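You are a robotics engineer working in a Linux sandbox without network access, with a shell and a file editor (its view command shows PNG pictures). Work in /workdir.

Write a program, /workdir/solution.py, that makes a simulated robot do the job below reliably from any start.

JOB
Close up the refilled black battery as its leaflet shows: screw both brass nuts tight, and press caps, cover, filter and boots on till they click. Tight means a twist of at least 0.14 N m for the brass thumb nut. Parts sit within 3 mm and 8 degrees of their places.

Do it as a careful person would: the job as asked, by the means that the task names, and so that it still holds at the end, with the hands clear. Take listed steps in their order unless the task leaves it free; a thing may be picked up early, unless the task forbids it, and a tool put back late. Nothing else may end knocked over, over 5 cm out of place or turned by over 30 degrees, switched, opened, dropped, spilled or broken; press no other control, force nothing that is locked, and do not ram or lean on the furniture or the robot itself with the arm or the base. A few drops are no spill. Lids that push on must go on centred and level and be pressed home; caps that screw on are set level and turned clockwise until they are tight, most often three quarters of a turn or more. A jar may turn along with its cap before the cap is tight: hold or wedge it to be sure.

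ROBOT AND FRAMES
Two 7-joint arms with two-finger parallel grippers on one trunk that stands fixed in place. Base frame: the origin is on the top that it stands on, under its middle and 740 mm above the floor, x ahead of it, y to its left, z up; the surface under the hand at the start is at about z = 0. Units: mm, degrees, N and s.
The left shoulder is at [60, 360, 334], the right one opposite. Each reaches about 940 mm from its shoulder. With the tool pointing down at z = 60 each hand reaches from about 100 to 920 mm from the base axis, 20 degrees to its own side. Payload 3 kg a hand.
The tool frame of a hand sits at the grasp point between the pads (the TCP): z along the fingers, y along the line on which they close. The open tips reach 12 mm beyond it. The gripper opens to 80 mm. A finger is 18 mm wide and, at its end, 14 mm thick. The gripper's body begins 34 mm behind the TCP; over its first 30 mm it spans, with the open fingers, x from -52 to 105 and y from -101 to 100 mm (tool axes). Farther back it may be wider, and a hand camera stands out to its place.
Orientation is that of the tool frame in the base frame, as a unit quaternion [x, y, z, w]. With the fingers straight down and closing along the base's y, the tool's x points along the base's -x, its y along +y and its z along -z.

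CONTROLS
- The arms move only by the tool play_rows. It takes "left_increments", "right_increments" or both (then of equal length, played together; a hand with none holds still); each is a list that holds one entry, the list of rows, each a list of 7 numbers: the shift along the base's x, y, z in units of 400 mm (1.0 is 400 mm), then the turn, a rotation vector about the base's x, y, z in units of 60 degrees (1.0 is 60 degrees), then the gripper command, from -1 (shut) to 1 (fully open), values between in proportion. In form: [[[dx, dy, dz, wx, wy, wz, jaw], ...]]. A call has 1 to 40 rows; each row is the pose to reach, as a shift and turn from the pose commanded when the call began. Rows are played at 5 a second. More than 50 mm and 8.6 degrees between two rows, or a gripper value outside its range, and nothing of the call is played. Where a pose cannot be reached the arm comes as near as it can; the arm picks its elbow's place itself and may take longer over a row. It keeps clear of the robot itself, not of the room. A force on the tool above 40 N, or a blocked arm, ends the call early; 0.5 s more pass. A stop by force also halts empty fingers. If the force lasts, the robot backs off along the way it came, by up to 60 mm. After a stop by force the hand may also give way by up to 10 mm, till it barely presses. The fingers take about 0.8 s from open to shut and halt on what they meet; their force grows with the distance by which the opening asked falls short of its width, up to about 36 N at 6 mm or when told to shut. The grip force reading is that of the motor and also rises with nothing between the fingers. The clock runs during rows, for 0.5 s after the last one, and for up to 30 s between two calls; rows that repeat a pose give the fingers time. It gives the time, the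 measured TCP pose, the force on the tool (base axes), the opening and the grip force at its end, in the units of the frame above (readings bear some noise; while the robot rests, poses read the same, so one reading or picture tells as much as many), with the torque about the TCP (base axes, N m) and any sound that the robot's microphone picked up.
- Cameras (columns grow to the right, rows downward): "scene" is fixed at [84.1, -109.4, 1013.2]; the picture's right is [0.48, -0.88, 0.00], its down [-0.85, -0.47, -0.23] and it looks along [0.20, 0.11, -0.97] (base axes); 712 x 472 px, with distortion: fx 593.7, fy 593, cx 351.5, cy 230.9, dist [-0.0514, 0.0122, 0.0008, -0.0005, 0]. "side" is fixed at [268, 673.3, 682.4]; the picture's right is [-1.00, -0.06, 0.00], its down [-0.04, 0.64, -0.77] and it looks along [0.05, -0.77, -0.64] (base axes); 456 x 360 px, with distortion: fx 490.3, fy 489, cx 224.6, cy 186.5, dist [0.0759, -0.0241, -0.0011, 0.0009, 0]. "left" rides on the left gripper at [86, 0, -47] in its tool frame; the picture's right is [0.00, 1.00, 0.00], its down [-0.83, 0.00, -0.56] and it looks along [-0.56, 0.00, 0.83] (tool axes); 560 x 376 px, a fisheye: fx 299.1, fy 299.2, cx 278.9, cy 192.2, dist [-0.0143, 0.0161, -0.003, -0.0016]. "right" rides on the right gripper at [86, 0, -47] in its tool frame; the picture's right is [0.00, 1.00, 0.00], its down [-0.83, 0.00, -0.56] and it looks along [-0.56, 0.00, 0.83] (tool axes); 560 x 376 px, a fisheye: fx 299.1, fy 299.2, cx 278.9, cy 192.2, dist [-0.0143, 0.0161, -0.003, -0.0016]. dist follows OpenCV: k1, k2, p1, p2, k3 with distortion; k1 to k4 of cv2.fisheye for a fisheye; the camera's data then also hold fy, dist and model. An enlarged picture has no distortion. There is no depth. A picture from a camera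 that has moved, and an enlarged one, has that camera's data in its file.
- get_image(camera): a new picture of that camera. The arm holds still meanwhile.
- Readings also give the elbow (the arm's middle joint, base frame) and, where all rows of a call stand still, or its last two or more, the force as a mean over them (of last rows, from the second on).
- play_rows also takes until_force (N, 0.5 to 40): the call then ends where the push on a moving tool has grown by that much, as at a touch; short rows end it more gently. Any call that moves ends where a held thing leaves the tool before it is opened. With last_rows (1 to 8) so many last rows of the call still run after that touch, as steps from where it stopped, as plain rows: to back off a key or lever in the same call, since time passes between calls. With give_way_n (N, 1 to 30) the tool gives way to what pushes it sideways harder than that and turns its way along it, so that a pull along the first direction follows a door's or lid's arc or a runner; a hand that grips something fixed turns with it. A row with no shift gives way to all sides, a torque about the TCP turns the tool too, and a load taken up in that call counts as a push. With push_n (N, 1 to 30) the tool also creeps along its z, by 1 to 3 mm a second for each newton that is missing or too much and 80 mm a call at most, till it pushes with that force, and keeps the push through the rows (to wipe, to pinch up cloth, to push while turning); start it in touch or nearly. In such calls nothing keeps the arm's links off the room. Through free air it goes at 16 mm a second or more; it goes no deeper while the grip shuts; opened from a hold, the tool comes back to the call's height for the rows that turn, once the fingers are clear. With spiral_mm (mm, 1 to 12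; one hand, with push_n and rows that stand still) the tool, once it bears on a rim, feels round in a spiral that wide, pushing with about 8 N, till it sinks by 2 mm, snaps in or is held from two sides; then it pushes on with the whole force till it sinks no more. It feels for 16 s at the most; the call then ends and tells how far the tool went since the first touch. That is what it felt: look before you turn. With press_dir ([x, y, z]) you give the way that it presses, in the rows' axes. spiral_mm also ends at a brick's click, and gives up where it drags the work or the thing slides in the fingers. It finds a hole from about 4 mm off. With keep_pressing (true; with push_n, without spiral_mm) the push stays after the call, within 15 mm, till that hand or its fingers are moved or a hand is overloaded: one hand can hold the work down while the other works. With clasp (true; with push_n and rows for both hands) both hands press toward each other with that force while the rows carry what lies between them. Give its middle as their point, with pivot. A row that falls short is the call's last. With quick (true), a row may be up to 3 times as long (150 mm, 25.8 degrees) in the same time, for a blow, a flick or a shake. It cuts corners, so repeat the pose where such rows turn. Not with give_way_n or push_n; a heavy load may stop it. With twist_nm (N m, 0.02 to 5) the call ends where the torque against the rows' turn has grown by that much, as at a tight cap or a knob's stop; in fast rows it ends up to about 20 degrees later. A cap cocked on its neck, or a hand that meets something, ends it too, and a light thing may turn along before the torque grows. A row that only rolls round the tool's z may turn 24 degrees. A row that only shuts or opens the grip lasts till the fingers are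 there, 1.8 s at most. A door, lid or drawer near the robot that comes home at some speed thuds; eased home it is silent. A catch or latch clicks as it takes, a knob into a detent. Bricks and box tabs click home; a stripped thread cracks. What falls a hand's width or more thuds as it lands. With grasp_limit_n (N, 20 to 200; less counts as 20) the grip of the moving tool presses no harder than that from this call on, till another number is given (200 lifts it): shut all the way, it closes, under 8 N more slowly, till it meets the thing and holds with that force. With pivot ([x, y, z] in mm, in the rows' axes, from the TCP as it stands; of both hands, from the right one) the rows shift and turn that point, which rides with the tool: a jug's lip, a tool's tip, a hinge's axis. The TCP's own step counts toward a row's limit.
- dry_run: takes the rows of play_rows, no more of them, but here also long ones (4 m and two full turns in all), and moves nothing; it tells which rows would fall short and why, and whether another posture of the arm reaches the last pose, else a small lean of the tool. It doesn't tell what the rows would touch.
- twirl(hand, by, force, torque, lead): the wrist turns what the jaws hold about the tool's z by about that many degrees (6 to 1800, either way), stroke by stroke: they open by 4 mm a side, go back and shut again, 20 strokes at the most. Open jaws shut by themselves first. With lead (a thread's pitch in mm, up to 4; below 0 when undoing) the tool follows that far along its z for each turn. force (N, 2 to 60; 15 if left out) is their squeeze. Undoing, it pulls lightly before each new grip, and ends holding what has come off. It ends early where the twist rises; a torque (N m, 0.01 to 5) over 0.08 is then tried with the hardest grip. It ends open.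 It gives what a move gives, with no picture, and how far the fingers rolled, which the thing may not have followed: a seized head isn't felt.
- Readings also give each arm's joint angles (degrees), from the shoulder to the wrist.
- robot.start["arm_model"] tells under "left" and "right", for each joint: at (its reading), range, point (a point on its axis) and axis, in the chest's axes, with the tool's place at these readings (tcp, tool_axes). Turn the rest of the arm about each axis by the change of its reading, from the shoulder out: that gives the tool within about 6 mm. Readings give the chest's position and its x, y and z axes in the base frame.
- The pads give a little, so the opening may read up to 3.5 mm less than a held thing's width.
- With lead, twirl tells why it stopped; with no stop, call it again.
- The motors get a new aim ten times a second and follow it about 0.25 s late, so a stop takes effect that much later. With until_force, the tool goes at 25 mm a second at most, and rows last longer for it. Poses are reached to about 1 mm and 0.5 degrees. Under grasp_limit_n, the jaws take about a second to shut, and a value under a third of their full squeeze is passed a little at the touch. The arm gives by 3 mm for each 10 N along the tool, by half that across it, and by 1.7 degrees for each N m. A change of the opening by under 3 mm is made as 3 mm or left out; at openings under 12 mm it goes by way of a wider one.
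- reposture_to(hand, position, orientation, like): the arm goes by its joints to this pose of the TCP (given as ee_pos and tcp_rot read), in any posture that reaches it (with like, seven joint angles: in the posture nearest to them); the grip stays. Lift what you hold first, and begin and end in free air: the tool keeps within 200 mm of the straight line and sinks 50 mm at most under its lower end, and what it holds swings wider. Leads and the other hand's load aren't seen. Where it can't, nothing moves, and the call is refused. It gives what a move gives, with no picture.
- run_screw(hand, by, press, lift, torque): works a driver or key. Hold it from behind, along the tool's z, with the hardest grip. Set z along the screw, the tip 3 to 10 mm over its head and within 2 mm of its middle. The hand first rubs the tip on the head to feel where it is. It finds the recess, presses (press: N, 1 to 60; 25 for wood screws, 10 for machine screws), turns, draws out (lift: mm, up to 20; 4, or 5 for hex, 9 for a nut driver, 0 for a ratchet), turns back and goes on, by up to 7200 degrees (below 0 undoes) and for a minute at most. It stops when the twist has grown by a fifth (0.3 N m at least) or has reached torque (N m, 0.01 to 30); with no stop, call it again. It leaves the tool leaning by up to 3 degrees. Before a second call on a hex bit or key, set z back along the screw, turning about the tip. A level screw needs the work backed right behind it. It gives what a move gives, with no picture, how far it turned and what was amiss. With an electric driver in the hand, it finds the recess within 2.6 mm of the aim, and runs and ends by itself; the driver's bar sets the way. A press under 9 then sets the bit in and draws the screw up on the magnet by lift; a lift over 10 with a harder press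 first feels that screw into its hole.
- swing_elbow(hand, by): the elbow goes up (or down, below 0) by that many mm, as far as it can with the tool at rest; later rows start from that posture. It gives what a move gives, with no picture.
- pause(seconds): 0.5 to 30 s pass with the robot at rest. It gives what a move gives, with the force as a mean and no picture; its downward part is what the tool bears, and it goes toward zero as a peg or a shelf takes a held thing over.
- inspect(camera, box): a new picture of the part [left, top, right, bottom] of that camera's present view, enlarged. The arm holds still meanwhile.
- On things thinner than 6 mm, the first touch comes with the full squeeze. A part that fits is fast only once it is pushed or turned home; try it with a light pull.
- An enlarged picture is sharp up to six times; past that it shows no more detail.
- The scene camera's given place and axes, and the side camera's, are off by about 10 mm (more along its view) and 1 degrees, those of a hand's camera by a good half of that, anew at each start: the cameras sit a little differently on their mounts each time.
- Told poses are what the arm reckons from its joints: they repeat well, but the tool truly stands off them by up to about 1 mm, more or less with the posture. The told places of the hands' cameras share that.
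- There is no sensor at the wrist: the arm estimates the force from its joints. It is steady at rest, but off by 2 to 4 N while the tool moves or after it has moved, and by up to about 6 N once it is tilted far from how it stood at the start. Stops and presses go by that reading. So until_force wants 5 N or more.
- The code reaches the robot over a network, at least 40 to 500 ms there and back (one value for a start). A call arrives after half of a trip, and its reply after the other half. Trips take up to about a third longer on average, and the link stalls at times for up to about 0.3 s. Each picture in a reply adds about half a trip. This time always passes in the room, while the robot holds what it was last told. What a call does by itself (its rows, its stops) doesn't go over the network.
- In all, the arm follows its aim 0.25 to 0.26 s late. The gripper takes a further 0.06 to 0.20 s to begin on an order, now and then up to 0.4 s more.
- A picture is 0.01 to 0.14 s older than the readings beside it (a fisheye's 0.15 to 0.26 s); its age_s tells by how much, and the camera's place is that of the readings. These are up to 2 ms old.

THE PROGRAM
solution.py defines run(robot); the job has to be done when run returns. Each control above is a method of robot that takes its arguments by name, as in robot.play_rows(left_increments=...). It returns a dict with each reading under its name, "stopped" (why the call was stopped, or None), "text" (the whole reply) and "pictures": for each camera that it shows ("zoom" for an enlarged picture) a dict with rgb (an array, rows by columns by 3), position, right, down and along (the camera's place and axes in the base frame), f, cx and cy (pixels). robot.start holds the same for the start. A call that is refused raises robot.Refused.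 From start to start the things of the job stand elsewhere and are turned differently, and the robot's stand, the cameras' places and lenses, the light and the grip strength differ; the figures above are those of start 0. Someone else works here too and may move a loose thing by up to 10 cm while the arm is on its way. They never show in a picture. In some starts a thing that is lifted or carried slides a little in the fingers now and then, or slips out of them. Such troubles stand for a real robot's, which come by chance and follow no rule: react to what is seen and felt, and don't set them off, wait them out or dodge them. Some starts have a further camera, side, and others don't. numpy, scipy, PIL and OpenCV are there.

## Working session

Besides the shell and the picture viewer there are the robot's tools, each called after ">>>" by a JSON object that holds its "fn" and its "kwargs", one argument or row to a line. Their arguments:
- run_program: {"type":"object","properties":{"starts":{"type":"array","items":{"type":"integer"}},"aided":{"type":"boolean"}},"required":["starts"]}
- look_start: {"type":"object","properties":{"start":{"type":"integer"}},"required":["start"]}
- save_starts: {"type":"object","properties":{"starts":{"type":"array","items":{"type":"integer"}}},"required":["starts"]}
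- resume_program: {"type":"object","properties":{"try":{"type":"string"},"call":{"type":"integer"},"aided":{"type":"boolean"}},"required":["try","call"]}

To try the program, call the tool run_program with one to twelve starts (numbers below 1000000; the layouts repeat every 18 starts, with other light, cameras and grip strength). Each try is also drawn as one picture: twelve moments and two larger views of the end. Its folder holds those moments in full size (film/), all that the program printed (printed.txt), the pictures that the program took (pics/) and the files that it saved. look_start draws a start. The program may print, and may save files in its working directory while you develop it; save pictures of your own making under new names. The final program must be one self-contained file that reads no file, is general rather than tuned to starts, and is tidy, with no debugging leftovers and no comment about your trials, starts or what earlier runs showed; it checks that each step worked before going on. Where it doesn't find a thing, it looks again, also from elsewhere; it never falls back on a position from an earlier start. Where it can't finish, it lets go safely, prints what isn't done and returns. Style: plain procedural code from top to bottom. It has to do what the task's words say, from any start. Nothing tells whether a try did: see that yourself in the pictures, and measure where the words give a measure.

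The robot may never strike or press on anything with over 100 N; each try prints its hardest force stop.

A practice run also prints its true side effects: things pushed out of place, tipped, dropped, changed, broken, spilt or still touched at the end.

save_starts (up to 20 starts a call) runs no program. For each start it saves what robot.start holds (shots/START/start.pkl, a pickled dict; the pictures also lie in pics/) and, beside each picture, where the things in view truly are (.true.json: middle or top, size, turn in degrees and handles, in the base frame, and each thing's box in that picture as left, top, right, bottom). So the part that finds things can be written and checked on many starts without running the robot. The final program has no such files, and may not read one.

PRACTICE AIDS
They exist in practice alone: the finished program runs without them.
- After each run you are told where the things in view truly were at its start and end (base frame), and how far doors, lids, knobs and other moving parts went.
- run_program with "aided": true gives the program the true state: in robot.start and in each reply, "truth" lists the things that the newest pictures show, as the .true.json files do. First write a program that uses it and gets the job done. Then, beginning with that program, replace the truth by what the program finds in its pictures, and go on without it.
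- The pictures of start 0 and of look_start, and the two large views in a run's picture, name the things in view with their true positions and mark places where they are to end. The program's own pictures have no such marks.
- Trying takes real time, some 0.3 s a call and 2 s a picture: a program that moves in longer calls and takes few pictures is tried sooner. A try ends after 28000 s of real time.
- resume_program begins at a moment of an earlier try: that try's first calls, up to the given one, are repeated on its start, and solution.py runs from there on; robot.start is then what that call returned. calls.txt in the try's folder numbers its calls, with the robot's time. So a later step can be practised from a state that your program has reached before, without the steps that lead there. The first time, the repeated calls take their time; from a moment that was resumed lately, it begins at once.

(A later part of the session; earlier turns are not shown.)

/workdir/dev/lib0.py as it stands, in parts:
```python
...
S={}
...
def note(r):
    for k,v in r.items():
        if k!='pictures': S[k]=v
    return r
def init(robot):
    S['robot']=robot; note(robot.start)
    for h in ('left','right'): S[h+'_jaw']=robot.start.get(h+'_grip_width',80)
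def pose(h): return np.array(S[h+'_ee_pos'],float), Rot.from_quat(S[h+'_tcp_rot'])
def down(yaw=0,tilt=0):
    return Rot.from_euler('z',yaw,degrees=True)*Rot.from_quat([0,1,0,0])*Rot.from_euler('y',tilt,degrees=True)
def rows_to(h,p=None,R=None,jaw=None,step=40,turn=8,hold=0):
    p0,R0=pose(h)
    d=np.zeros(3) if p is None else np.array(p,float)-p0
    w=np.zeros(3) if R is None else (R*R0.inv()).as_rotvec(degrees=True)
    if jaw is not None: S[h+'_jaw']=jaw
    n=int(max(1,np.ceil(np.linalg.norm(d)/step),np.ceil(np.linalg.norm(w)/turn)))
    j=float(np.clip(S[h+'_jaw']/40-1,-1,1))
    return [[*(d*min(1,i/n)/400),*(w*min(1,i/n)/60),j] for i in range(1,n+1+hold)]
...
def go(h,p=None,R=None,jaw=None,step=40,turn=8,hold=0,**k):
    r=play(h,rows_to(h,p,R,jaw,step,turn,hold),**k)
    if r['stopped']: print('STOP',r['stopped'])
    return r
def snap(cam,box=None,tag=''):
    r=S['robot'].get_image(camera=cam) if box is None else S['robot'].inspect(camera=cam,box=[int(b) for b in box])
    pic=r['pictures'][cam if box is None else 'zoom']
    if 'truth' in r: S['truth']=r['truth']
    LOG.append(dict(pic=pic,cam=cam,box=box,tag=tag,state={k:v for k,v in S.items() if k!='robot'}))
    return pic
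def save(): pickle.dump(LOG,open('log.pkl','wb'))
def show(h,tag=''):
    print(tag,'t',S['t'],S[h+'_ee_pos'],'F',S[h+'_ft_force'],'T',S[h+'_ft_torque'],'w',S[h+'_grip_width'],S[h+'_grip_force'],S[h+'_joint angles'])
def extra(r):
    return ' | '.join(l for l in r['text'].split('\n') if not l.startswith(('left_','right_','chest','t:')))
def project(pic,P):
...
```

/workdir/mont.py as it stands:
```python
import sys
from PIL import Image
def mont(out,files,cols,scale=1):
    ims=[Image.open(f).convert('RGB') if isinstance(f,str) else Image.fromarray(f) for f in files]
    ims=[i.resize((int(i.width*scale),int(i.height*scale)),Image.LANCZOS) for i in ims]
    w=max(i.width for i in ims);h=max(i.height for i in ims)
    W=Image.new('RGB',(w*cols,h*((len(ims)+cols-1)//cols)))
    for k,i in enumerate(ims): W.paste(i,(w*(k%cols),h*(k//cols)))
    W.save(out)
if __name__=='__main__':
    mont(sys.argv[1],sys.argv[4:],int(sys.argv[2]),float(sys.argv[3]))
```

View /workdir/pics/m.png

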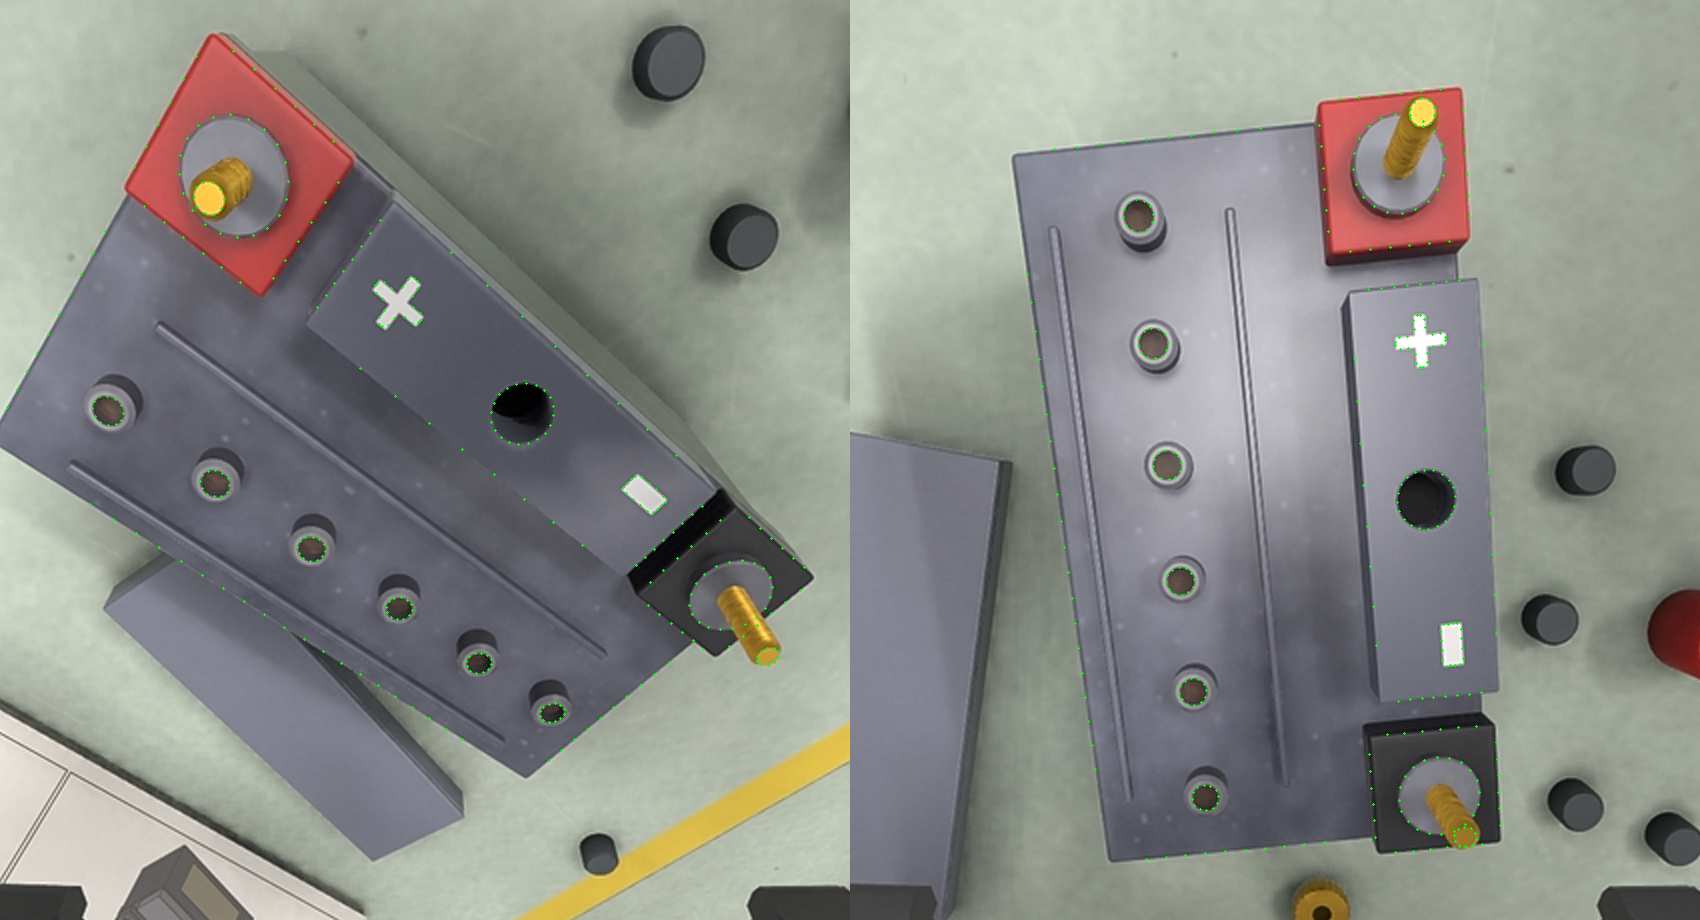

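```bash
cd /workdir; cat > dev/e3.py <<'E'
def run(robot):
    init(robot)
    go('right',[330,-150,250],down(0,0))
    go('left',[330,330,300],down(-90,-56),hold=3); show('left')
    def shot():
        pic=snap('left'); u,v=project(pic,np.array(S['right_ee_pos'])+[0,0,110])[0]
        snap('left',[u-100,v-90,u+100,v+90],tag='hand')
    shot()
    go('right',None,down(90,0),jaw=14,hold=4); shot()
    go('right',[450,-350,400],down(0,0))
    go('left',[300,0,330],down(0,34),hold=3); snap('left',tag='stand'); 
    go('left',[300,100,300],down(20,64),hold=3); snap('left',[150,60,410,320],tag='stand'); show('left')
    go('left',[300,-100,300],down(-20,64),hold=3); snap('left',[150,60,410,320],tag='stand'); show('left')
    go('left',[400,400,400],down(0,0))
    for p,y in (([21,-100,20],0),([21,-100,20],90),([0,0,100],90),([60,0,30],0),([56,160,120],90),([165,442,15],90),([60,-214,15],90),([-3,-198,15],90),([186,-298,15],0)):
        r=robot.dry_run(right_increments=[rows_to('right',p,down(y,0))])
        print(p,y,{k:v for k,v in r.items() if k not in('truth','pictures','text')},r['text'][:700])
    save()
E
cat dev/lib0.py dev/e3.py > solution.py
```

```text
(no output)
```

>>> {"fn": "run_program", "kwargs": {
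  "starts": [0],
  "aided": true
}}

```text
start 0: the program ran to its end; ended at 30 s after 24 calls; force stops 0; side effects: none; picture: runs/005_start0/film.png
truly, at the start (base frame, mm): refilled battery middle [305.0, 13.0, 58.0], turned 96.0 degrees; terminal spacer middle [248.0, -257.0, 5.0], turned -154.0 degrees; terminal spacer middle [325.0, -209.0, 5.0], turned -71.0 degrees; rubber valve cap middle [385.0, 208.0, 6.0], turned 132.0 degrees; rubber valve cap middle [204.0, 106.0, 6.0], turned -94.0 degrees; rubber valve cap middle [209.0, 1.0, 6.0], turned 18.0 degrees; rubber valve cap middle [216.0, 46.0, 6.0], turned 117.0 degrees; rubber valve cap middle [171.0, 117.0, 6.0], turned -31.0 degrees; rubber valve cap middle [159.0, 184.0, 6.0], turned -177.0 degrees; long valve cover middle [413.0, 69.0, 7.0], turned -100.0 degrees; white vent filter middle [110.0, 26.0, 9.0], turned -26.0 degrees; brass thumb nut middle [284.0, 141.0, 6.0], turned 70.0 degrees; brass thumb nut middle [359.0, -166.0, 6.0], turned -42.0 degrees; red terminal boot middle [171.0, 50.0, 15.0], turned 145.0 degrees; black terminal boot middle [349.0, -257.0, 15.0], turned -1.0 degrees; leaflet middle [589.0, -37.0, 133.0], turned -87.0 degrees
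truly, at the end (base frame, mm): refilled battery middle [305.0, 13.0, 58.0], turned 96.0 degrees; terminal spacer middle [248.0, -257.0, 5.0], turned -154.0 degrees; terminal spacer middle [325.0, -209.0, 5.0], turned -71.0 degrees; rubber valve cap middle [385.0, 208.0, 6.0], turned 132.0 degrees; rubber valve cap middle [204.0, 106.0, 6.0], turned -94.0 degrees; rubber valve cap middle [209.0, 1.0, 6.0], turned 18.0 degrees; rubber valve cap middle [216.0, 46.0, 6.0], turned 117.0 degrees; rubber valve cap middle [171.0, 117.0, 6.0], turned -31.0 degrees; rubber valve cap middle [159.0, 184.0, 6.0], turned -177.0 degrees; long valve cover middle [413.0, 69.0, 7.0], turned -100.0 degrees; white vent filter middle [110.0, 26.0, 9.0], turned -26.0 degrees; brass thumb nut middle [284.0, 141.0, 6.0], turned 70.0 degrees; brass thumb nut middle [359.0, -166.0, 6.0], turned -42.0 degrees; red terminal boot middle [171.0, 50.0, 15.0], turned 145.0 degrees; black terminal boot middle [349.0, -257.0, 15.0], turned -1.0 degrees; steel knurled nut middle [287.0, 468.0, 138.0], turned -78.0 degrees
t pose from here)"} right hand would fall short: row 15, 16, 17 (row 15: the arm would meet the robot's body; short by 34.0 mm and 5.0 degrees; no clear posture reaches the last pose from here)
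[60, 0, 30] 0 {'stopped': None, 'right hand would fall short': "row 16, 17 (row 16: the arm would meet the robot's body; short by 26.0 mm and 0.0 degrees; no clear posture reaches the last pose from here)"} right hand would fall short: row 16, 17 (row 16: the arm would meet the robot's body; short by 26.0 mm and 0.0 degrees; no clear posture reaches the last pose from here)
[56, 160, 120] 90 {'stopped': None, 'every row is in reach': ''} every row is in reach
[165, 442, 15] 90 {'stopped': None, 'right hand would fall short': "row 19, 20, 21, 22, 23, 24 (row 19: the arm would meet the robot's body; short by 30.0 mm and 3.0 degrees; no clear posture reaches the last pose from here)"} right hand would fall short: row 19, 20, 21, 22, 23, 24 (row 19: the arm would meet the robot's body; short by 30.0 mm and 3.0 degrees; no clear posture reaches the last pose from here)
[60, -214, 15] 90 {'stopped': None, 'right hand would fall short': "row 7, 8, 9, 10, 11, 12, 13, 14, 15 (row 7: the arm would meet the robot's body; short by 26.0 mm and 4.0 degrees; no clear posture reaches the last pose from here)"} right hand would fall short: row 7, 8, 9, 10, 11, 12, 13, 14, 15 (row 7: the arm would meet the robot's body; short by 26.0 mm and 4.0 degrees; no clear posture reaches the last pose from here)
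[-3, -198, 15] 90 {'stopped': None, 'right hand would fall short': "row 7, 8, 9, 10, 11, 12, 13, 14, 15, 16 (row 7: the arm would meet the robot's body; short by 37.0 mm and 5.0 degrees; no clear posture reaches the last pose from here; it does with the tool turned by [-30.0, 0.0, 0.0] degrees about the base axes)"} right hand would fall short: row 7, 8, 9, 10, 11, 12, 13, 14, 15, 16 (row 7: the arm would meet the robot's body; short by 37.0 mm and 5.0 degrees; no clear posture reaches the last pose from here; it does with the tool turned by [-30.0, 0.0, 0.0] degrees about the base axes)
[186, -298, 15] 0 {'stopped': None, 'right hand would fall short': "row 7, 8, 9, 10, 11, 12 (row 7: the arm would meet the robot's body; short by 31.0 mm and 0.0 degrees; no clear posture reaches the last pose from here)"} right hand would fall short: row 7, 8, 9, 10, 11, 12 (row 7: the arm would meet the robot's body; short by 31.0 mm and 0.0 degrees; no clear posture reaches the last pose from here)
```

```bash
cd /workdir; cat > dev/v3.py <<'E'
from ba import *
import glob
L=pickle.load(open(sorted(glob.glob('runs/*'))[-1]+'/log.pkl','rb'))
ims=[]
for l in L:
    if l['tag']=='hand':
        p=l['pic']; c=np.array(l['state']['right_ee_pos'])
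        X,Z=np.meshgrid(np.arange(-160,160,.5),np.arange(290,-30,-.5))
        uv=project(p,np.stack([X.ravel(),0*X.ravel(),Z.ravel()],1)+c).reshape(*X.shape,2).astype(np.float32)
        im=cv2.remap(p['rgb'],uv,None,cv2.INTER_CUBIC)
        for x in range(-160,161,20):
            for z in range(-20,291,20): cv2.circle(im,((x+160)*2,(290-z)*2),1+(x%100==0 and z%100==0),(0,255,255) if x*z else (255,0,0),-1)
        ims.append(im)
cv2.imwrite('pics/m.png',np.hstack(ims+[cv2.resize(L[-1]['pic']['rgb'],(640,640))])[:,:,::-1])
E
python3 dev/v3.py
```

```text
(no output)
```

View /workdir/pics/m.png

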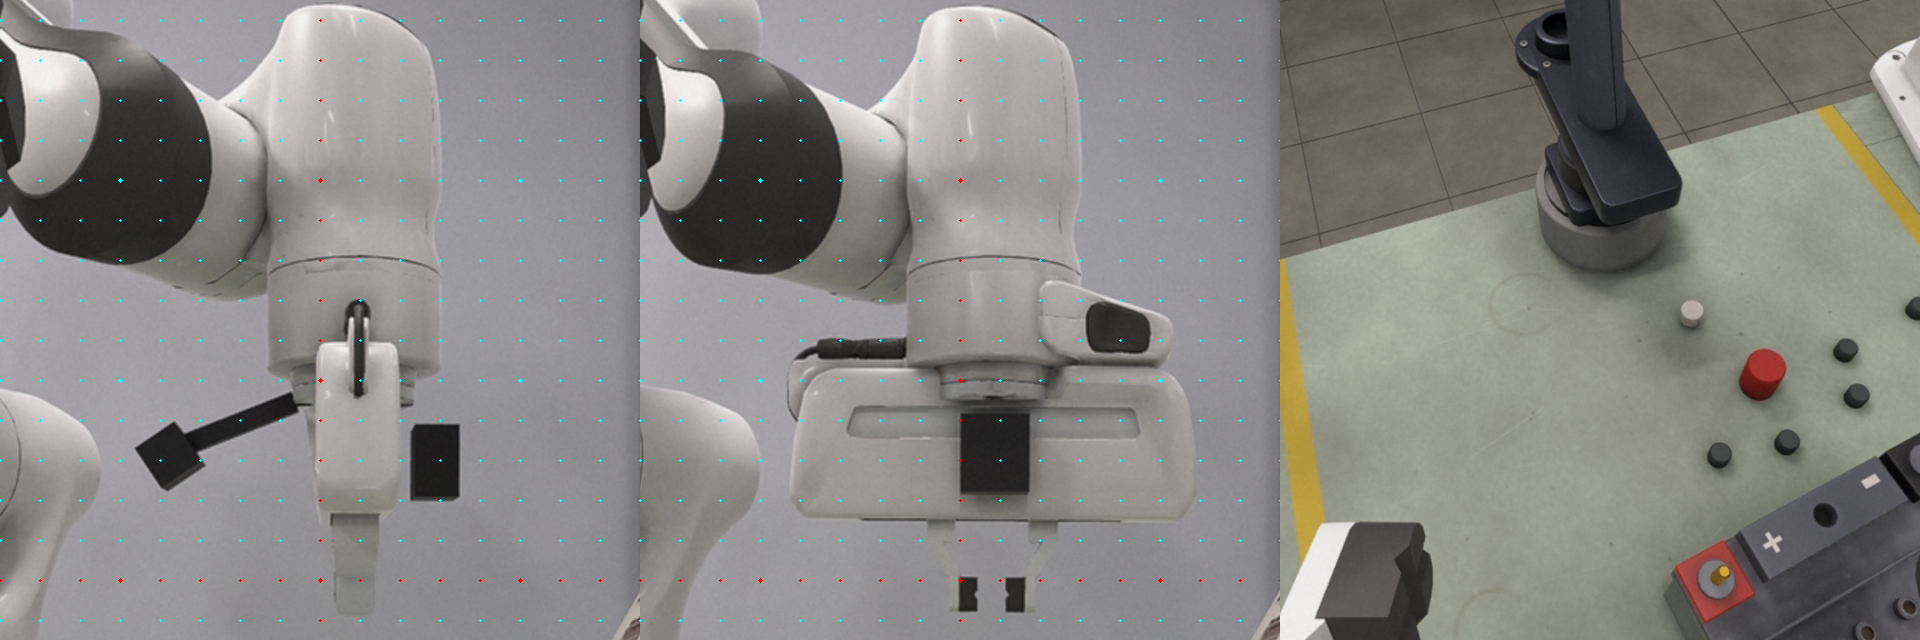

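```bash
cd /workdir; cat > dev/lib1.py <<'E'
BAT=np.array([304.6,13.5,0]); BY=96.37
def bat(x,y,z): return Rot.from_euler('z',BY,degrees=True).apply([x,y,z])+BAT
def fine(h,p,R):
    go(h,p,R,hold=2); go(h,p,R,hold=1)
def pick(h,x,y,yaw,w,tip=3,**k):
    R=down(yaw)
    go(h,[*pose(h)[0][:2],190]); go(h,[x,y,190],R,jaw=w+14); fine(h,[x,y,12+tip],R); show(h,'at')
    r=go(h,jaw=0,hold=5,**k); show(h,'grip'); print(extra(r))
    go(h,[x,y,190]); show(h,'up')
def tr(name):
    print([ (t['centre'],t['yaw'],t['tilt'],t['foot_top_z']) for t in S['truth'] if name in t['name'] and t['centre'][2]>40])
def rep(h,r,tag):
    print(tag,S['t'],S[h+'_ee_pos'],'F',S[h+'_ft_force'],'T',S[h+'_ft_torque'],'w',S[h+'_grip_width'],S[h+'_grip_force'],extra(r))
def zoom(h): snap(h,[215,215,345,345])
E
cat > dev/e4.py <<'E'
def run(robot):
    init(robot); h='right'
    go('left',[400,500,400],down(0,0))
    go(h,[330,-50,330],down(0,0))
    pick(h,385,208,0,14)
    R=down(BY)
    fine(h,bat(-58.75,-18.8,80+15+11),R); zoom(h); tr('cap')
    for i in range(10):
        r=go(h,pose(h)[0]+[0,0,-2],hold=2); rep(h,r,'dn'); 
    zoom(h); tr('cap')
    go(h,jaw=22,hold=3); go(h,pose(h)[0]+[0,0,20],hold=2); zoom(h); tr('cap')
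    pick(h,204,106,6,14)
    fine(h,bat(-35.25+1.5,-18.8,80+15+11),R); zoom(h); tr('cap')
    r=go(h,pose(h)[0]+[0,0,-14],step=1,until_force=6); rep(h,r,'touch')
    r=go(h,hold=15,push_n=28); rep(h,r,'push'); zoom(h); tr('cap')
    go(h,jaw=22,hold=3); go(h,pose(h)[0]+[0,0,20],hold=2); zoom(h); tr('cap')
    save()
E
cat dev/lib0.py dev/lib1.py dev/e4.py > solution.py
cat > last.sh <<'E'
d=$(ls -d runs/* | tail -1); python3 mont.py pics/m.png ${1:-3} ${2:-0.7} $(ls $d/pics/*zoom.png | tail -${3:-12})
E
```

```text
(no output)
```

>>> {"fn": "run_program", "kwargs": {
  "starts": [0],
  "aided": true
}}

```text
start 0: the program ran to its end; ended at 65 s after 40 calls; force stops 1, the hardest at 40 N; side effects: none; picture: runs/006_start0/film.png
truly, at the start (base frame, mm): refilled battery middle [305.0, 13.0, 58.0], turned 96.0 degrees; terminal spacer middle [248.0, -257.0, 5.0], turned -154.0 degrees; terminal spacer middle [325.0, -209.0, 5.0], turned -71.0 degrees; rubber valve cap middle [385.0, 208.0, 6.0], turned 132.0 degrees; rubber valve cap middle [204.0, 106.0, 6.0], turned -94.0 degrees; rubber valve cap middle [209.0, 1.0, 6.0], turned 18.0 degrees; rubber valve cap middle [216.0, 46.0, 6.0], turned 117.0 degrees; rubber valve cap middle [171.0, 117.0, 6.0], turned -31.0 degrees; rubber valve cap middle [159.0, 184.0, 6.0], turned -177.0 degrees; long valve cover middle [413.0, 69.0, 7.0], turned -100.0 degrees; white vent filter middle [110.0, 26.0, 9.0], turned -26.0 degrees; brass thumb nut middle [284.0, 141.0, 6.0], turned 70.0 degrees; brass thumb nut middle [359.0, -166.0, 6.0], turned -42.0 degrees; red terminal boot middle [171.0, 50.0, 15.0], turned 145.0 degrees; black terminal boot middle [349.0, -257.0, 15.0],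 turned -1.0 degrees; leaflet middle [589.0, -37.0, 133.0], turned -87.0 degrees
truly, at the end (base frame, mm): refilled battery middle [305.0, 13.0, 58.0], turned 96.0 degrees; terminal spacer middle [248.0, -257.0, 5.0], turned -154.0 degrees; terminal spacer middle [325.0, -209.0, 5.0], turned -71.0 degrees; rubber valve cap middle [330.0, -43.0, 87.0], turned -132.0 degrees; rubber valve cap middle [328.0, -20.0, 87.0], turned -8.0 degrees; rubber valve cap middle [209.0, 1.0, 6.0], turned 18.0 degrees; rubber valve cap middle [216.0, 46.0, 6.0], turned 117.0 degrees; rubber valve cap middle [171.0, 117.0, 6.0], turned -31.0 degrees; rubber valve cap middle [159.0, 184.0, 6.0], turned -177.0 degrees; long valve cover middle [413.0, 69.0, 7.0], turned -100.0 degrees; white vent filter middle [110.0, 26.0, 9.0], turned -26.0 degrees; brass thumb nut middle [284.0, 141.0, 6.0], turned 70.0 degrees; brass thumb nut middle [359.0, -166.0, 6.0], turned -42.0 degrees; red terminal boot middle [171.0, 50.0, 15.0], turned 145.0 degrees; black terminal boot middle [349.0, -257.0, 15.0], turned -1.0 degrees; leaflet middle [589.0, -37.0, 133.0], turned -87.0 degrees
the tool's z of: [160.0, -210.0]
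dn 31.7 [330.1, -43.0, 95.6] F [-4.4, -8.5, 22.3] T [-0.05, -0.2, -0.07] w 13.2 36.1 right joints allow a turn about the tool's z of: [160.0, -210.0] | heard: snap
dn 33.0 [330.1, -43.0, 95.6] F [-5.2, -9.5, 29.1] T [-0.06, -0.17, -0.06] w 13.2 35.3 right joints allow a turn about the tool's z of: [160.0, -210.0]
STOP stopped in row 3 (right hand): the force on the tool passed its limit at 40 N (the readings are from after the stop); the commanded pose is now the measured one
dn 34.8 [329.7, -42.7, 96.3] F [-0.2, -0.2, 4.4] T [0.14, -0.27, -0.01] w 13.2 36.3 right joints allow a turn about the tool's z of: [160.0, -210.0] | heard: pop | stops so far: 1, the hardest at 40 N | stopped in row 3 (right hand): the force on the tool passed its limit at 40 N (the readings are from after the stop); the commanded pose is now the measured one
[([330.0, -43.0, 87.0], -132.0, 1, [81.0, 92.0])]
[([330.0, -43.0, 87.0], -132.0, 0, [81.0, 92.0])]
at t 45.6 [203.8, 107.0, 15.3] F [-1.0, -1.1, -0.1] T [0.23, -0.31, 0.0] w 28.3 0.0 [-62.3, -37.8, 142.5, 132.4, 55.4, 26.8, 28.2]
grip t 47.9 [203.8, 107.0, 15.3] F [-1.0, -1.0, -0.1] T [0.25, -0.3, -0.01] w 7.8 36.2 [-62.3, -37.8, 142.5, 132.4, 55.4, 26.8, 28.2]
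right joints allow a turn about the tool's z of: [40.0, -250.0] | stops so far: 1, the hardest at 40 N
up t 49.6 [204.2, 105.2, 190.2] F [-0.9, -1.1, 0.7] T [0.18, -0.08, -0.14] w 7.8 35.9 [-28.3, -12.5, 101.9, 138.5, 18.9, 40.5, 53.2]
[([330.0, -43.0, 87.0], -132.0, 0, [81.0, 92.0]), ([327.0, -19.0, 96.0], -5.0, 0, [90.0, 101.0])]
STOP stopped in row 6 (right hand): the force on the tool changed by as much as was asked; the commanded pose now lies on the row's line, as far along as the tool got
touch 56.3 [327.5, -17.9, 101.6] F [-0.1, 0.0, 0.3] T [-0.06, -0.07, -0.04] w 13.4 36.1 right joints allow a turn about the tool's z of: [210.0, -160.0] | stops so far: 1, the hardest at 40 N | stopped in row 6 (right hand): the force on the tool changed by as much as was asked; the commanded pose now lies on the row's line, as far along as the tool got
push 60.2 [327.3, -18.3, 94.9] F [-5.3, -9.3, 29.8] T [-0.07, -0.08, -0.02] w 13.4 35.5 right joints allow a turn about the tool's z of: [210.0, -160.0] | heard: snap | stops so far: 1, the hardest at 40 N
[([330.0, -43.0, 87.0], -132.0, 0, [81.0, 92.0]), ([328.0, -20.0, 86.0], -7.0, 2, [80.0, 91.0])]
[([330.0, -43.0, 87.0], -132.0, 0, [81.0, 92.0]), ([328.0, -20.0, 87.0], -8.0, 0, [81.0, 92.0])]
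```

```bash
cd /workdir; sh last.sh; head -16 $(ls -d runs/* | tail -1)/printed.txt | cut -c1-200
```

```text
at t 12.4 [384.6, 208.5, 14.9] F [0.6, 0.5, 0.1] T [0.01, -0.12, -0.03] w 27.7 0.1 [42.5, 48.2, 18.8, 99.2, -23.7, 36.9, 74.7]
grip t 14.5 [384.6, 208.4, 15.1] F [0.8, 1.0, 0.4] T [-0.08, -0.07, -0.02] w 7.6 35.5 [42.5, 48.2, 18.8, 99.2, -23.7, 36.9, 74.7]
right joints allow a turn about the tool's z of: [90.0, -300.0]
up t 16.2 [384.9, 208.1, 190.9] F [0.6, -0.3, 1.0] T [0.12, 0.01, -0.08] w 7.6 35.7 [38.2, 29.5, 24.9, 101.9, -15.3, 52.0, 69.7]
[([330.0, -42.0, 97.0], -132.0, 0, [91.0, 102.0])]
dn 22.6 [329.4, -42.4, 103.5] F [0.8, 0.3, -0.1] T [0.14, -0.04, -0.06] w 13.2 36.3 right joints allow a turn about the tool's z of: [160.0, -210.0]
dn 23.9 [329.3, -42.1, 102.0] F [0.3, -2.8, 1.8] T [0.41, -0.04, 0.05] w 13.2 36.1 right joints allow a turn about the tool's z of: [160.0, -210.0]
dn 25.2 [329.8, -42.7, 100.1] F [1.2, -2.6, 2.1] T [0.15, -0.1, 0.04] w 13.2 35.8 right joints allow a turn about the tool's z of: [160.0, -210.0]
dn 26.5 [329.5, -42.8, 97.9] F [0.3, -1.0, 0.8] T [0.11, -0.08, 0.13] w 13.2 36.0 right joints allow a turn about the tool's z of: [160.0, -210.0]
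dn 27.8 [330.0, -42.8, 96.7] F [-0.3, 0.0, 4.1] T [0.06, -0.1, 0.01] w 13.2 35.7 right joints allow a turn about the tool's z of: [160.0, -210.0]
dn 29.1 [330.2, -42.7, 96.6] F [-1.0, -1.5, 8.9] T [0.03, -0.1, 0.01] w 13.2 36.3 right joints allow a turn about the tool's z of: [160.0, -210.0]
dn 30.4 [330.3, -42.8, 96.4] F [-2.9, -3.8, 16.3] T [0.02, -0.05, 0.01] w 13.2 36.1 right joints allow a turn about the tool's z of: [160.0, -210.0]
dn 31.7 [330.1, -43.0, 95.6] F [-4.4, -8.5, 22.3] T [-0.05, -0.2, -0.07] w 13.2 36.1 right joints allow a turn about the tool's z of: [160.0, -210.0] | heard: snap
dn 33.0 [330.1, -43.0, 95.6] F [-5.2, -9.5, 29.1] T [-0.06, -0.17, -0.06] w 13.2 35.3 right joints allow a turn about the tool's z of: [160.0, -210.0]
STOP stopped in row 3 (right hand): the force on the tool passed its limit at 40 N (the readings are from after the stop); the commanded pose is now the measured one
dn 34.8 [329.7, -42.7, 96.3] F [-0.2, -0.2, 4.4] T [0.14, -0.27, -0.01] w 13.2 36.3 right joints allow a turn about the tool's z of: [160.0, -210.0] | heard: pop | stops so far: 1, the hardest at 40 N
```

View /workdir/pics/m.png

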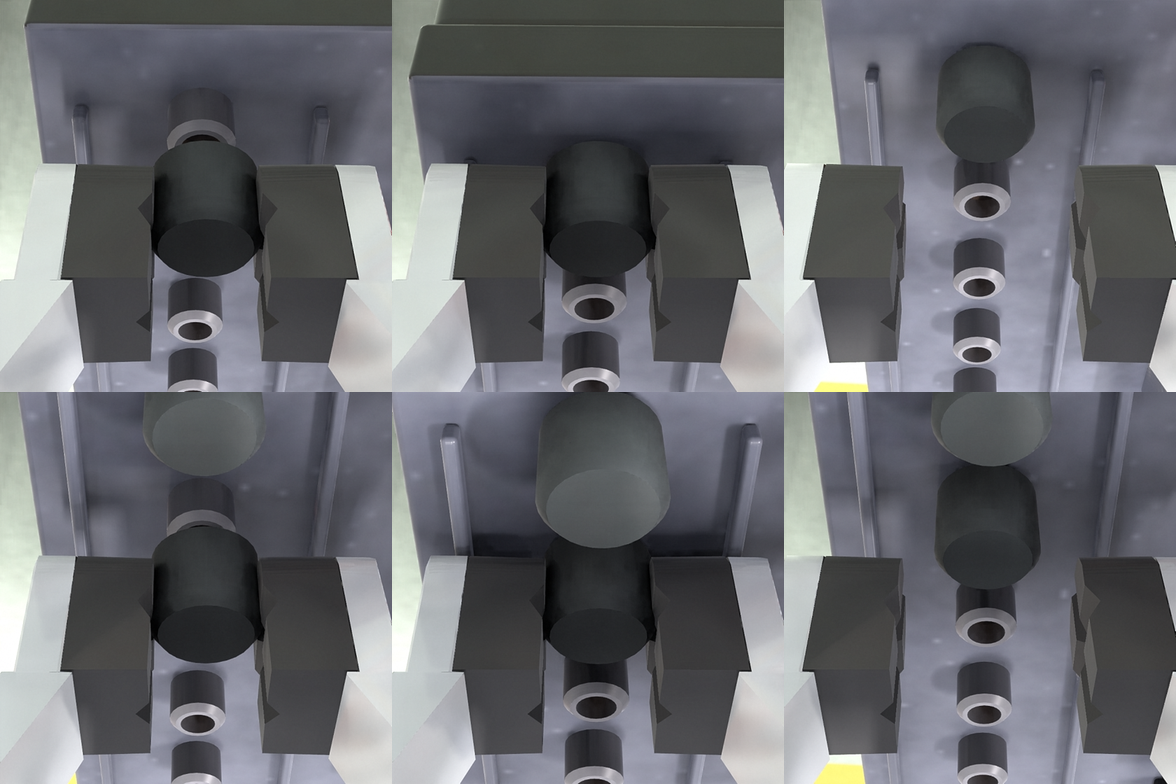

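```bash
cd /workdir; sed -i "s/('left_','right_','chest','t:')/('left_','right_','chest','t:','left joints','right joints','stops so')/; s/    if r\['stopped'\]: print('STOP',r\['stopped'\])/    if r['stopped'] and 'as was asked' not in r['stopped']: print('STOP',r['stopped'])/" dev/lib0.py; sed -i "s/' | '.join(l for/' | '.join(l[:230] if not l.startswith('stopped') else l[:70] for/" dev/lib0.py
cat >> dev/lib1.py <<'E'
def truth(name,near):
    snap('scene'); T=S['truth']; snap('side'); T=T+S['truth']; snap('right'); T=T+S['truth']
    return min([t for t in T if name in t['name']],key=lambda t:np.hypot(t['centre'][0]-near[0],t['centre'][1]-near[1]))
def up(h,d): return go(h,pose(h)[0]+[0,0,d],hold=1)
E
cat > dev/e5.py <<'E'
def run(robot):
    init(robot); h='right'
    R=down(BY)
    go(h,bat(-58.75,-18.8,115),R,jaw=0,hold=3)
    r=go(h,pose(h)[0]+[0,0,-14],step=2,until_force=6); rep(h,r,'touch')
    r=go(h,hold=12,push_n=28); rep(h,r,'push'); print(list(r)); rep(h,go(h,hold=2),'rest'); rep(h,up(h,30),'up')
    go(h,[413,69,190],down(0)); go(h,[413,69,35],down(0))
    r=go(h,pose(h)[0]+[0,0,-14],step=2,until_force=6); rep(h,r,'touch')
    r=go(h,pose(h)[0]+[5,100,0],step=8,push_n=6); rep(h,r,'drag')
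    r=go(h,pose(h)[0]+[-50,30,0],step=8,push_n=6); rep(h,r,'drag')
    up(h,120)
    t=truth('cover',(380,200)); print(t)
    pick(h,*t['centre'][:2],t['yaw']%180,44,tip=3)
    fine(h,bat(0,-18.8,80+15+20),R); snap(h,[140,60,420,340]); tr('cover')
    for i in range(3):
        r=go(h,pose(h)[0]+[0,0,-8],step=2,until_force=6); rep(h,r,'touch')
        if r['stopped']: break
    r=go(h,hold=15,push_n=28); rep(h,r,'push'); zoom(h); tr('cover')
    rep(h,go(h,jaw=48,hold=3),'open'); rep(h,up(h,40),'up'); snap(h,[140,60,420,340]); tr('cover')
    pick(h,325,-209,0,14,tip=2)
    fine(h,bat(-61,30.2,115+14+4),R); zoom(h); tr('spacer')
    r=go(h,pose(h)[0]+[0,0,-30],step=2,until_force=6); rep(h,r,'touch')
    rep(h,go(h,jaw=22,hold=3),'open'); rep(h,up(h,40),'up'); zoom(h); tr('spacer')
    pick(h,359,-166,BY,18,tip=2)
    fine(h,bat(-61,30.2,115+14+4),R); zoom(h); tr('nut')
    r=go(h,pose(h)[0]+[0,0,-20],step=1,until_force=6); rep(h,r,'touch');zoom(h); tr('nut')
    for i in range(3):
        r=note(robot.twirl(hand=h,by=360,force=20,torque=0.2,lead=1.0)); rep(h,r,'twirl'); snap(h); tr('nut')
    zoom(h)
    save()
E
cat dev/lib0.py dev/lib1.py dev/e5.py > solution.py
```

```text
(no output)
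```

>>> {"fn": "resume_program", "kwargs": {
  "try": "006_start0",
  "call": 39,
  "aided": true
}}

```text
start 0: the program ran to its end; ended at 231 s after 62 calls; force stops 2, the hardest at 63 N; side effects: none; picture: runs/007_start0/film.png
truly, at the start (base frame, mm): refilled battery middle [305.0, 13.0, 58.0], turned 96.0 degrees; terminal spacer middle [248.0, -257.0, 5.0], turned -154.0 degrees; terminal spacer middle [325.0, -209.0, 5.0], turned -71.0 degrees; rubber valve cap middle [385.0, 208.0, 6.0], turned 132.0 degrees; rubber valve cap middle [204.0, 106.0, 6.0], turned -94.0 degrees; rubber valve cap middle [209.0, 1.0, 6.0], turned 18.0 degrees; rubber valve cap middle [216.0, 46.0, 6.0], turned 117.0 degrees; rubber valve cap middle [171.0, 117.0, 6.0], turned -31.0 degrees; rubber valve cap middle [159.0, 184.0, 6.0], turned -177.0 degrees; long valve cover middle [413.0, 69.0, 7.0], turned -100.0 degrees; white vent filter middle [110.0, 26.0, 9.0], turned -26.0 degrees; brass thumb nut middle [284.0, 141.0, 6.0], turned 70.0 degrees; brass thumb nut middle [359.0, -166.0, 6.0], turned -42.0 degrees; red terminal boot middle [171.0, 50.0, 15.0], turned 145.0 degrees; black terminal boot middle [349.0, -257.0, 15.0], turned -1.0 degrees; leaflet middle [589.0, -37.0, 133.0], turned -87.0 degrees
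truly, at the end (base frame, mm): refilled battery middle [303.0, 13.0, 58.0], turned 96.0 degrees; terminal spacer middle [248.0, -257.0, 5.0], turned -154.0 degrees; terminal spacer middle [-35.0, -112.0, 7.0], turned 48.0 degrees; rubber valve cap middle [329.0, -43.0, 86.0], turned -132.0 degrees; rubber valve cap middle [326.0, -20.0, 86.0], turned -8.0 degrees; rubber valve cap middle [209.0, 1.0, 6.0], turned 18.0 degrees; rubber valve cap middle [216.0, 46.0, 6.0], turned 117.0 degrees; rubber valve cap middle [171.0, 117.0, 6.0], turned -31.0 degrees; rubber valve cap middle [159.0, 184.0, 6.0], turned -177.0 degrees; long valve cover middle [322.0, 15.0, 87.0], turned -84.0 degrees; white vent filter middle [110.0, 26.0, 9.0], turned -26.0 degrees; brass thumb nut middle [284.0, 141.0, 6.0], turned 70.0 degrees; brass thumb nut middle [280.0, -51.0, 112.0], turned -38.0 degrees; red terminal boot middle [171.0, 50.0, 15.0], turned 145.0 degrees; black terminal boot middle [349.0, -257.0, 15.0], turned -1.0 degrees; plate pack middle [265.0, -316.0, 60.0], turned -90.0 degrees
, 15.6, 96.6] F [-0.8, -1.1, 0.8] T [0.11, -0.11, -0.06] w 43.3 36.4 stopped in row 3 (right hand): the force on the tool changed by as muc
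push 111.3 [323.3, 15.2, 95.3] F [-5.1, -8.1, 26.7] T [0.04, 0.0, -0.06] w 43.3 36.3 heard: snap, snap
[([324.0, 15.0, 87.0], -84.0, 0, [80.0, 95.0])]
open 113.9 [323.2, 15.1, 95.3] F [-0.3, 0.1, 0.6] T [0.02, -0.06, -0.08] w 48.3 0.0 
up 115.2 [322.7, 15.8, 126.5] F [-0.6, 0.1, 1.7] T [0.05, -0.15, -0.08] w 48.3 0.0 
[([323.0, 15.0, 87.0], -84.0, 0, [80.0, 95.0])]
at t 124.1 [324.9, -209.0, 14.0] F [0.0, 1.0, 1.4] T [0.01, -0.09, -0.11] w 28.3 0.0 [-111.4, -21.2, 159.0, 159.1, 80.1, 7.8, -31.1]
grip t 126.2 [324.8, -208.9, 14.2] F [0.2, 1.0, 4.5] T [-0.04, -0.14, -0.05] w 12.4 35.9 [-111.8, -21.2, 159.6, 159.0, 82.1, 7.3, -32.9]

up t 129.1 [324.6, -209.7, 190.6] F [-0.3, -0.3, 0.1] T [0.14, 0.01, -0.1] w 12.4 36.2 [-23.0, -52.7, 63.3, 167.3, 56.2, 59.2, -9.9]
[([282.0, -51.0, 124.0], 27.0, 0, [119.0, 128.0])]
touch 135.6 [282.5, -50.8, 129.3] F [0.5, -0.5, 1.4] T [0.21, 0.02, -0.03] w 12.4 35.7 stopped in row 4 (right hand): the force on the tool changed by as muc
open 137.3 [282.5, -50.8, 129.3] F [0.5, -0.4, 1.2] T [0.19, 0.01, -0.04] w 22.3 0.1 heard: thud
up 138.4 [282.1, -50.6, 168.7] F [1.1, 0.2, -1.3] T [0.15, 0.11, -0.14] w 22.3 0.0 
[]
at t 145.0 [358.6, -166.1, 14.0] F [-0.4, 0.1, 1.1] T [0.07, -0.14, -0.05] w 32.3 0.0 [-100.4, -25.9, 148.5, 152.8, 71.9, 14.2, -116.8]
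grip t 147.1 [358.6, -166.1, 14.0] F [-0.5, -0.1, 1.1] T [0.07, -0.13, -0.05] w 16.8 36.3 [-100.4, -25.9, 148.5, 152.8, 71.9, 14.2, -116.8]

up t 149.2 [358.5, -166.2, 190.3] F [1.2, 0.0, 1.1] T [0.04, 0.18, -0.1] w 16.8 35.8 [-17.2, -30.1, 56.2, 160.7, 37.3, 43.9, -90.0]
[([282.0, -50.0, 124.0], -41.0, 1, [119.0, 130.0])]
touch 154.7 [281.6, -51.0, 128.8] F [-0.1, 0.6, -0.2] T [-0.07, 0.04, -0.09] w 16.8 35.4 stopped in row 7 (right hand): the force on the tool changed by as muc
[([282.0, -50.0, 120.0], -41.0, 1, [115.0, 126.0])]
twirl 173.9 [280.4, -51.4, 128.1] F [0.4, -0.3, 0.5] T [0.0, 0.02, -0.08] w 27.7 0.1 fingers rolled: 360.0 | strokes: 3
[([281.0, -51.0, 114.0], -39.0, 0, [108.0, 119.0])]
twirl 201.8 [280.1, -50.3, 126.4] F [-1.6, -0.8, 0.7] T [0.31, -0.25, -0.08] w 26.9 0.0 fingers rolled: 360.0 | strokes: 3
[([280.0, -51.0, 113.0], -38.0, 0, [107.0, 118.0])]
twirl 230.2 [279.9, -50.4, 125.7] F [-0.4, -0.3, 0.0] T [0.08, -0.22, -0.12] w 27.7 0.0 fingers rolled: 360.0 | strokes: 3
[([280.0, -51.0, 112.0], -38.0, 0, [106.0, 117.0])]
```

```bash
cd /workdir; sh last.sh 4 0.65; head -12 $(ls -d runs/* | tail -1)/printed.txt | cut -c1-400
```

```text
touch 68.6 [329.8, -42.0, 104.5] F [0.0, 0.1, 2.8] T [0.0, 0.02, 0.01] w 0.0 24.9 stopped in row 7 (right hand): the force on the tool changed by as muc
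push 71.9 [330.0, -42.4, 103.0] F [-7.8, -4.7, 25.7] T [-0.02, 0.12, 0.04] w 0.0 24.9 heard: snap
['stopped', 'text', 't', 'left_ee_pos', 'left_tcp_rot', 'left_ft_force', 'left_mean force', 'left_ft_torque', 'left_grip_width', 'left_grip_force', 'left_joint angles', 'left_elbow', 'right_ee_pos', 'right_tcp_rot', 'right_ft_force', 'right_mean force', 'right_ft_torque', 'right_grip_width', 'right_grip_force', 'right_joint angles', 'right_elbow', "right joints allow a turn about the tool's z of",
rest 73.2 [330.1, -42.4, 103.0] F [-7.4, -4.3, 25.6] T [0.01, 0.1, 0.05] w 0.0 24.9 
up 74.3 [329.8, -43.1, 126.4] F [0.6, -0.5, -0.2] T [0.11, 0.01, -0.15] w 0.0 25.2 
STOP stopped in row 4 (right hand): the force on the tool passed its limit at 63 N (the readings are from after the stop); the commanded pose is now the measured one
touch 80.7 [412.7, 67.5, 36.2] F [-1.1, -1.4, 1.1] T [0.24, -0.16, -0.02] w 0.0 0.1 stopped in row 3 (right hand): the force on the tool changed by as muc
drag 84.0 [417.8, 168.1, 26.8] F [-1.0, -2.2, 6.8] T [0.18, -0.15, -0.08] w 0.2 0.5 
drag 86.2 [369.4, 197.7, 26.6] F [1.9, -2.2, 7.0] T [0.08, -0.21, -0.09] w 0.0 0.4 
{'name': 'long valve cover', 'centre': [372.0, 123.0, 7.0], 'size': [147.0, 44.0, 15.0], 'yaw': -95.0, 'tilt': 0, 'foot_top_z': [0.0, 15.0]}
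at t 95.8 [371.5, 123.1, 15.4] F [-1.0, -0.6, 1.2] T [0.09, -0.12, -0.11] w 58.6 0.1 [-86.2, -44.5, 145.8, 116.4, 46.1, 32.9, -58.0]
grip t 98.1 [371.6, 123.1, 15.5] F [-0.9, -0.6, 0.9] T [0.1, -0.1, -0.12] w 43.3 36.4 [-86.3, -44.5, 145.8, 116.4, 46.1, 32.9, -58.0]
```

View /workdir/pics/m.png

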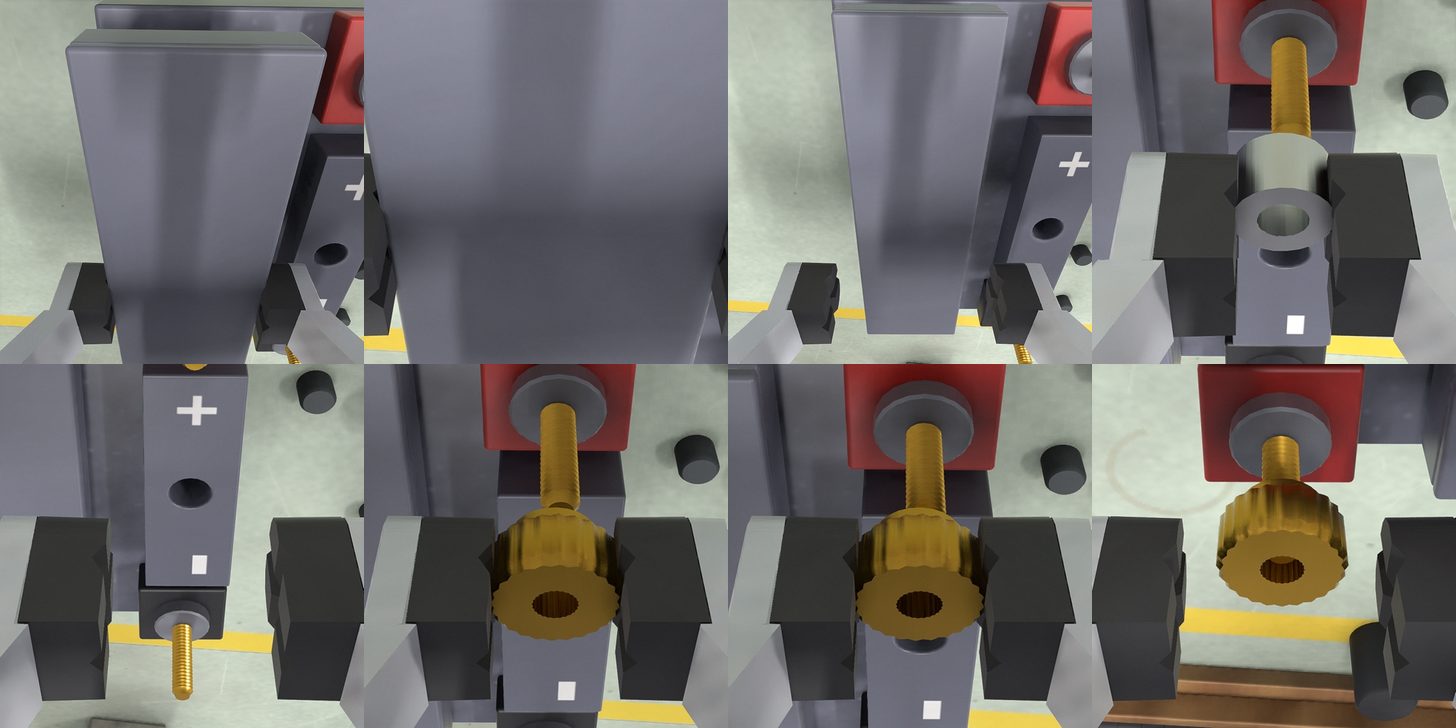

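```bash
cd /workdir; cat > dev/e6.py <<'E'
def run(robot):
    init(robot)
    T=robot.start['truth']; B=[t for t in T if t['name']=='refilled battery'][0]
    C=np.array([*B['centre'][:2],85.])
    for h,s in (('left',1),('right',-1)):
        go(h,[*pose(h)[0][:2],420]); go(h,[330,s*640,430],down(s*30,34),hold=2)
    for h,s in (('left',1),('right',-1)):
        def shot(): snap(h,tag='sf'); snap(h,[160,72,400,312],tag='sz')
        shot()
        for p in ([500,s*330,410],[500,s*90,410],[330,s*60,410],[190,-s*150,410],[330,-s*220,410]):
            r=go(h,p,down(0,34),hold=2); shot()
            if np.linalg.norm(pose(h)[0]-p)>5: print(h,p,extra(r))
            if p[0]==190:
                pass
            if p[1]==s*60:
                snap(h,[95,240,245,376],tag='pad'); snap(h,[315,240,465,376],tag='pad')
        az=np.degrees(np.arctan2(C[1]-s*360,C[0]-60))
        def view(yaw,tilt,dist):
            R=down(yaw+az,tilt)
            cam=C-dist*R.apply([-0.45,0,0.893]); p=cam-R.apply([86,0,-47])
            r=go(h,p,R,hold=2)
            if np.linalg.norm(pose(h)[0]-p)>5: print(h,p,extra(r))
            snap(h,[130,0,430,300],tag='z')
        if np.hypot(C[1]-s*360,C[0]-60)>330:
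            view(0,20,260); view(70,0,185); view(0,-20,210); view(-70,0,185)
            snap(h,tag='padf');snap(h,[95,240,245,376],tag='pad2'); snap(h,[315,240,465,376],tag='pad2')
        go(h,[380,s*100,420],down(0,20)); go(h,[450,s*400,420],down(0,20)); go(h,[330,s*640,430],down(s*30,34))
    save()
E
cat dev/lib0.py dev/e6.py > solution.py
```

```text
(no output)
```

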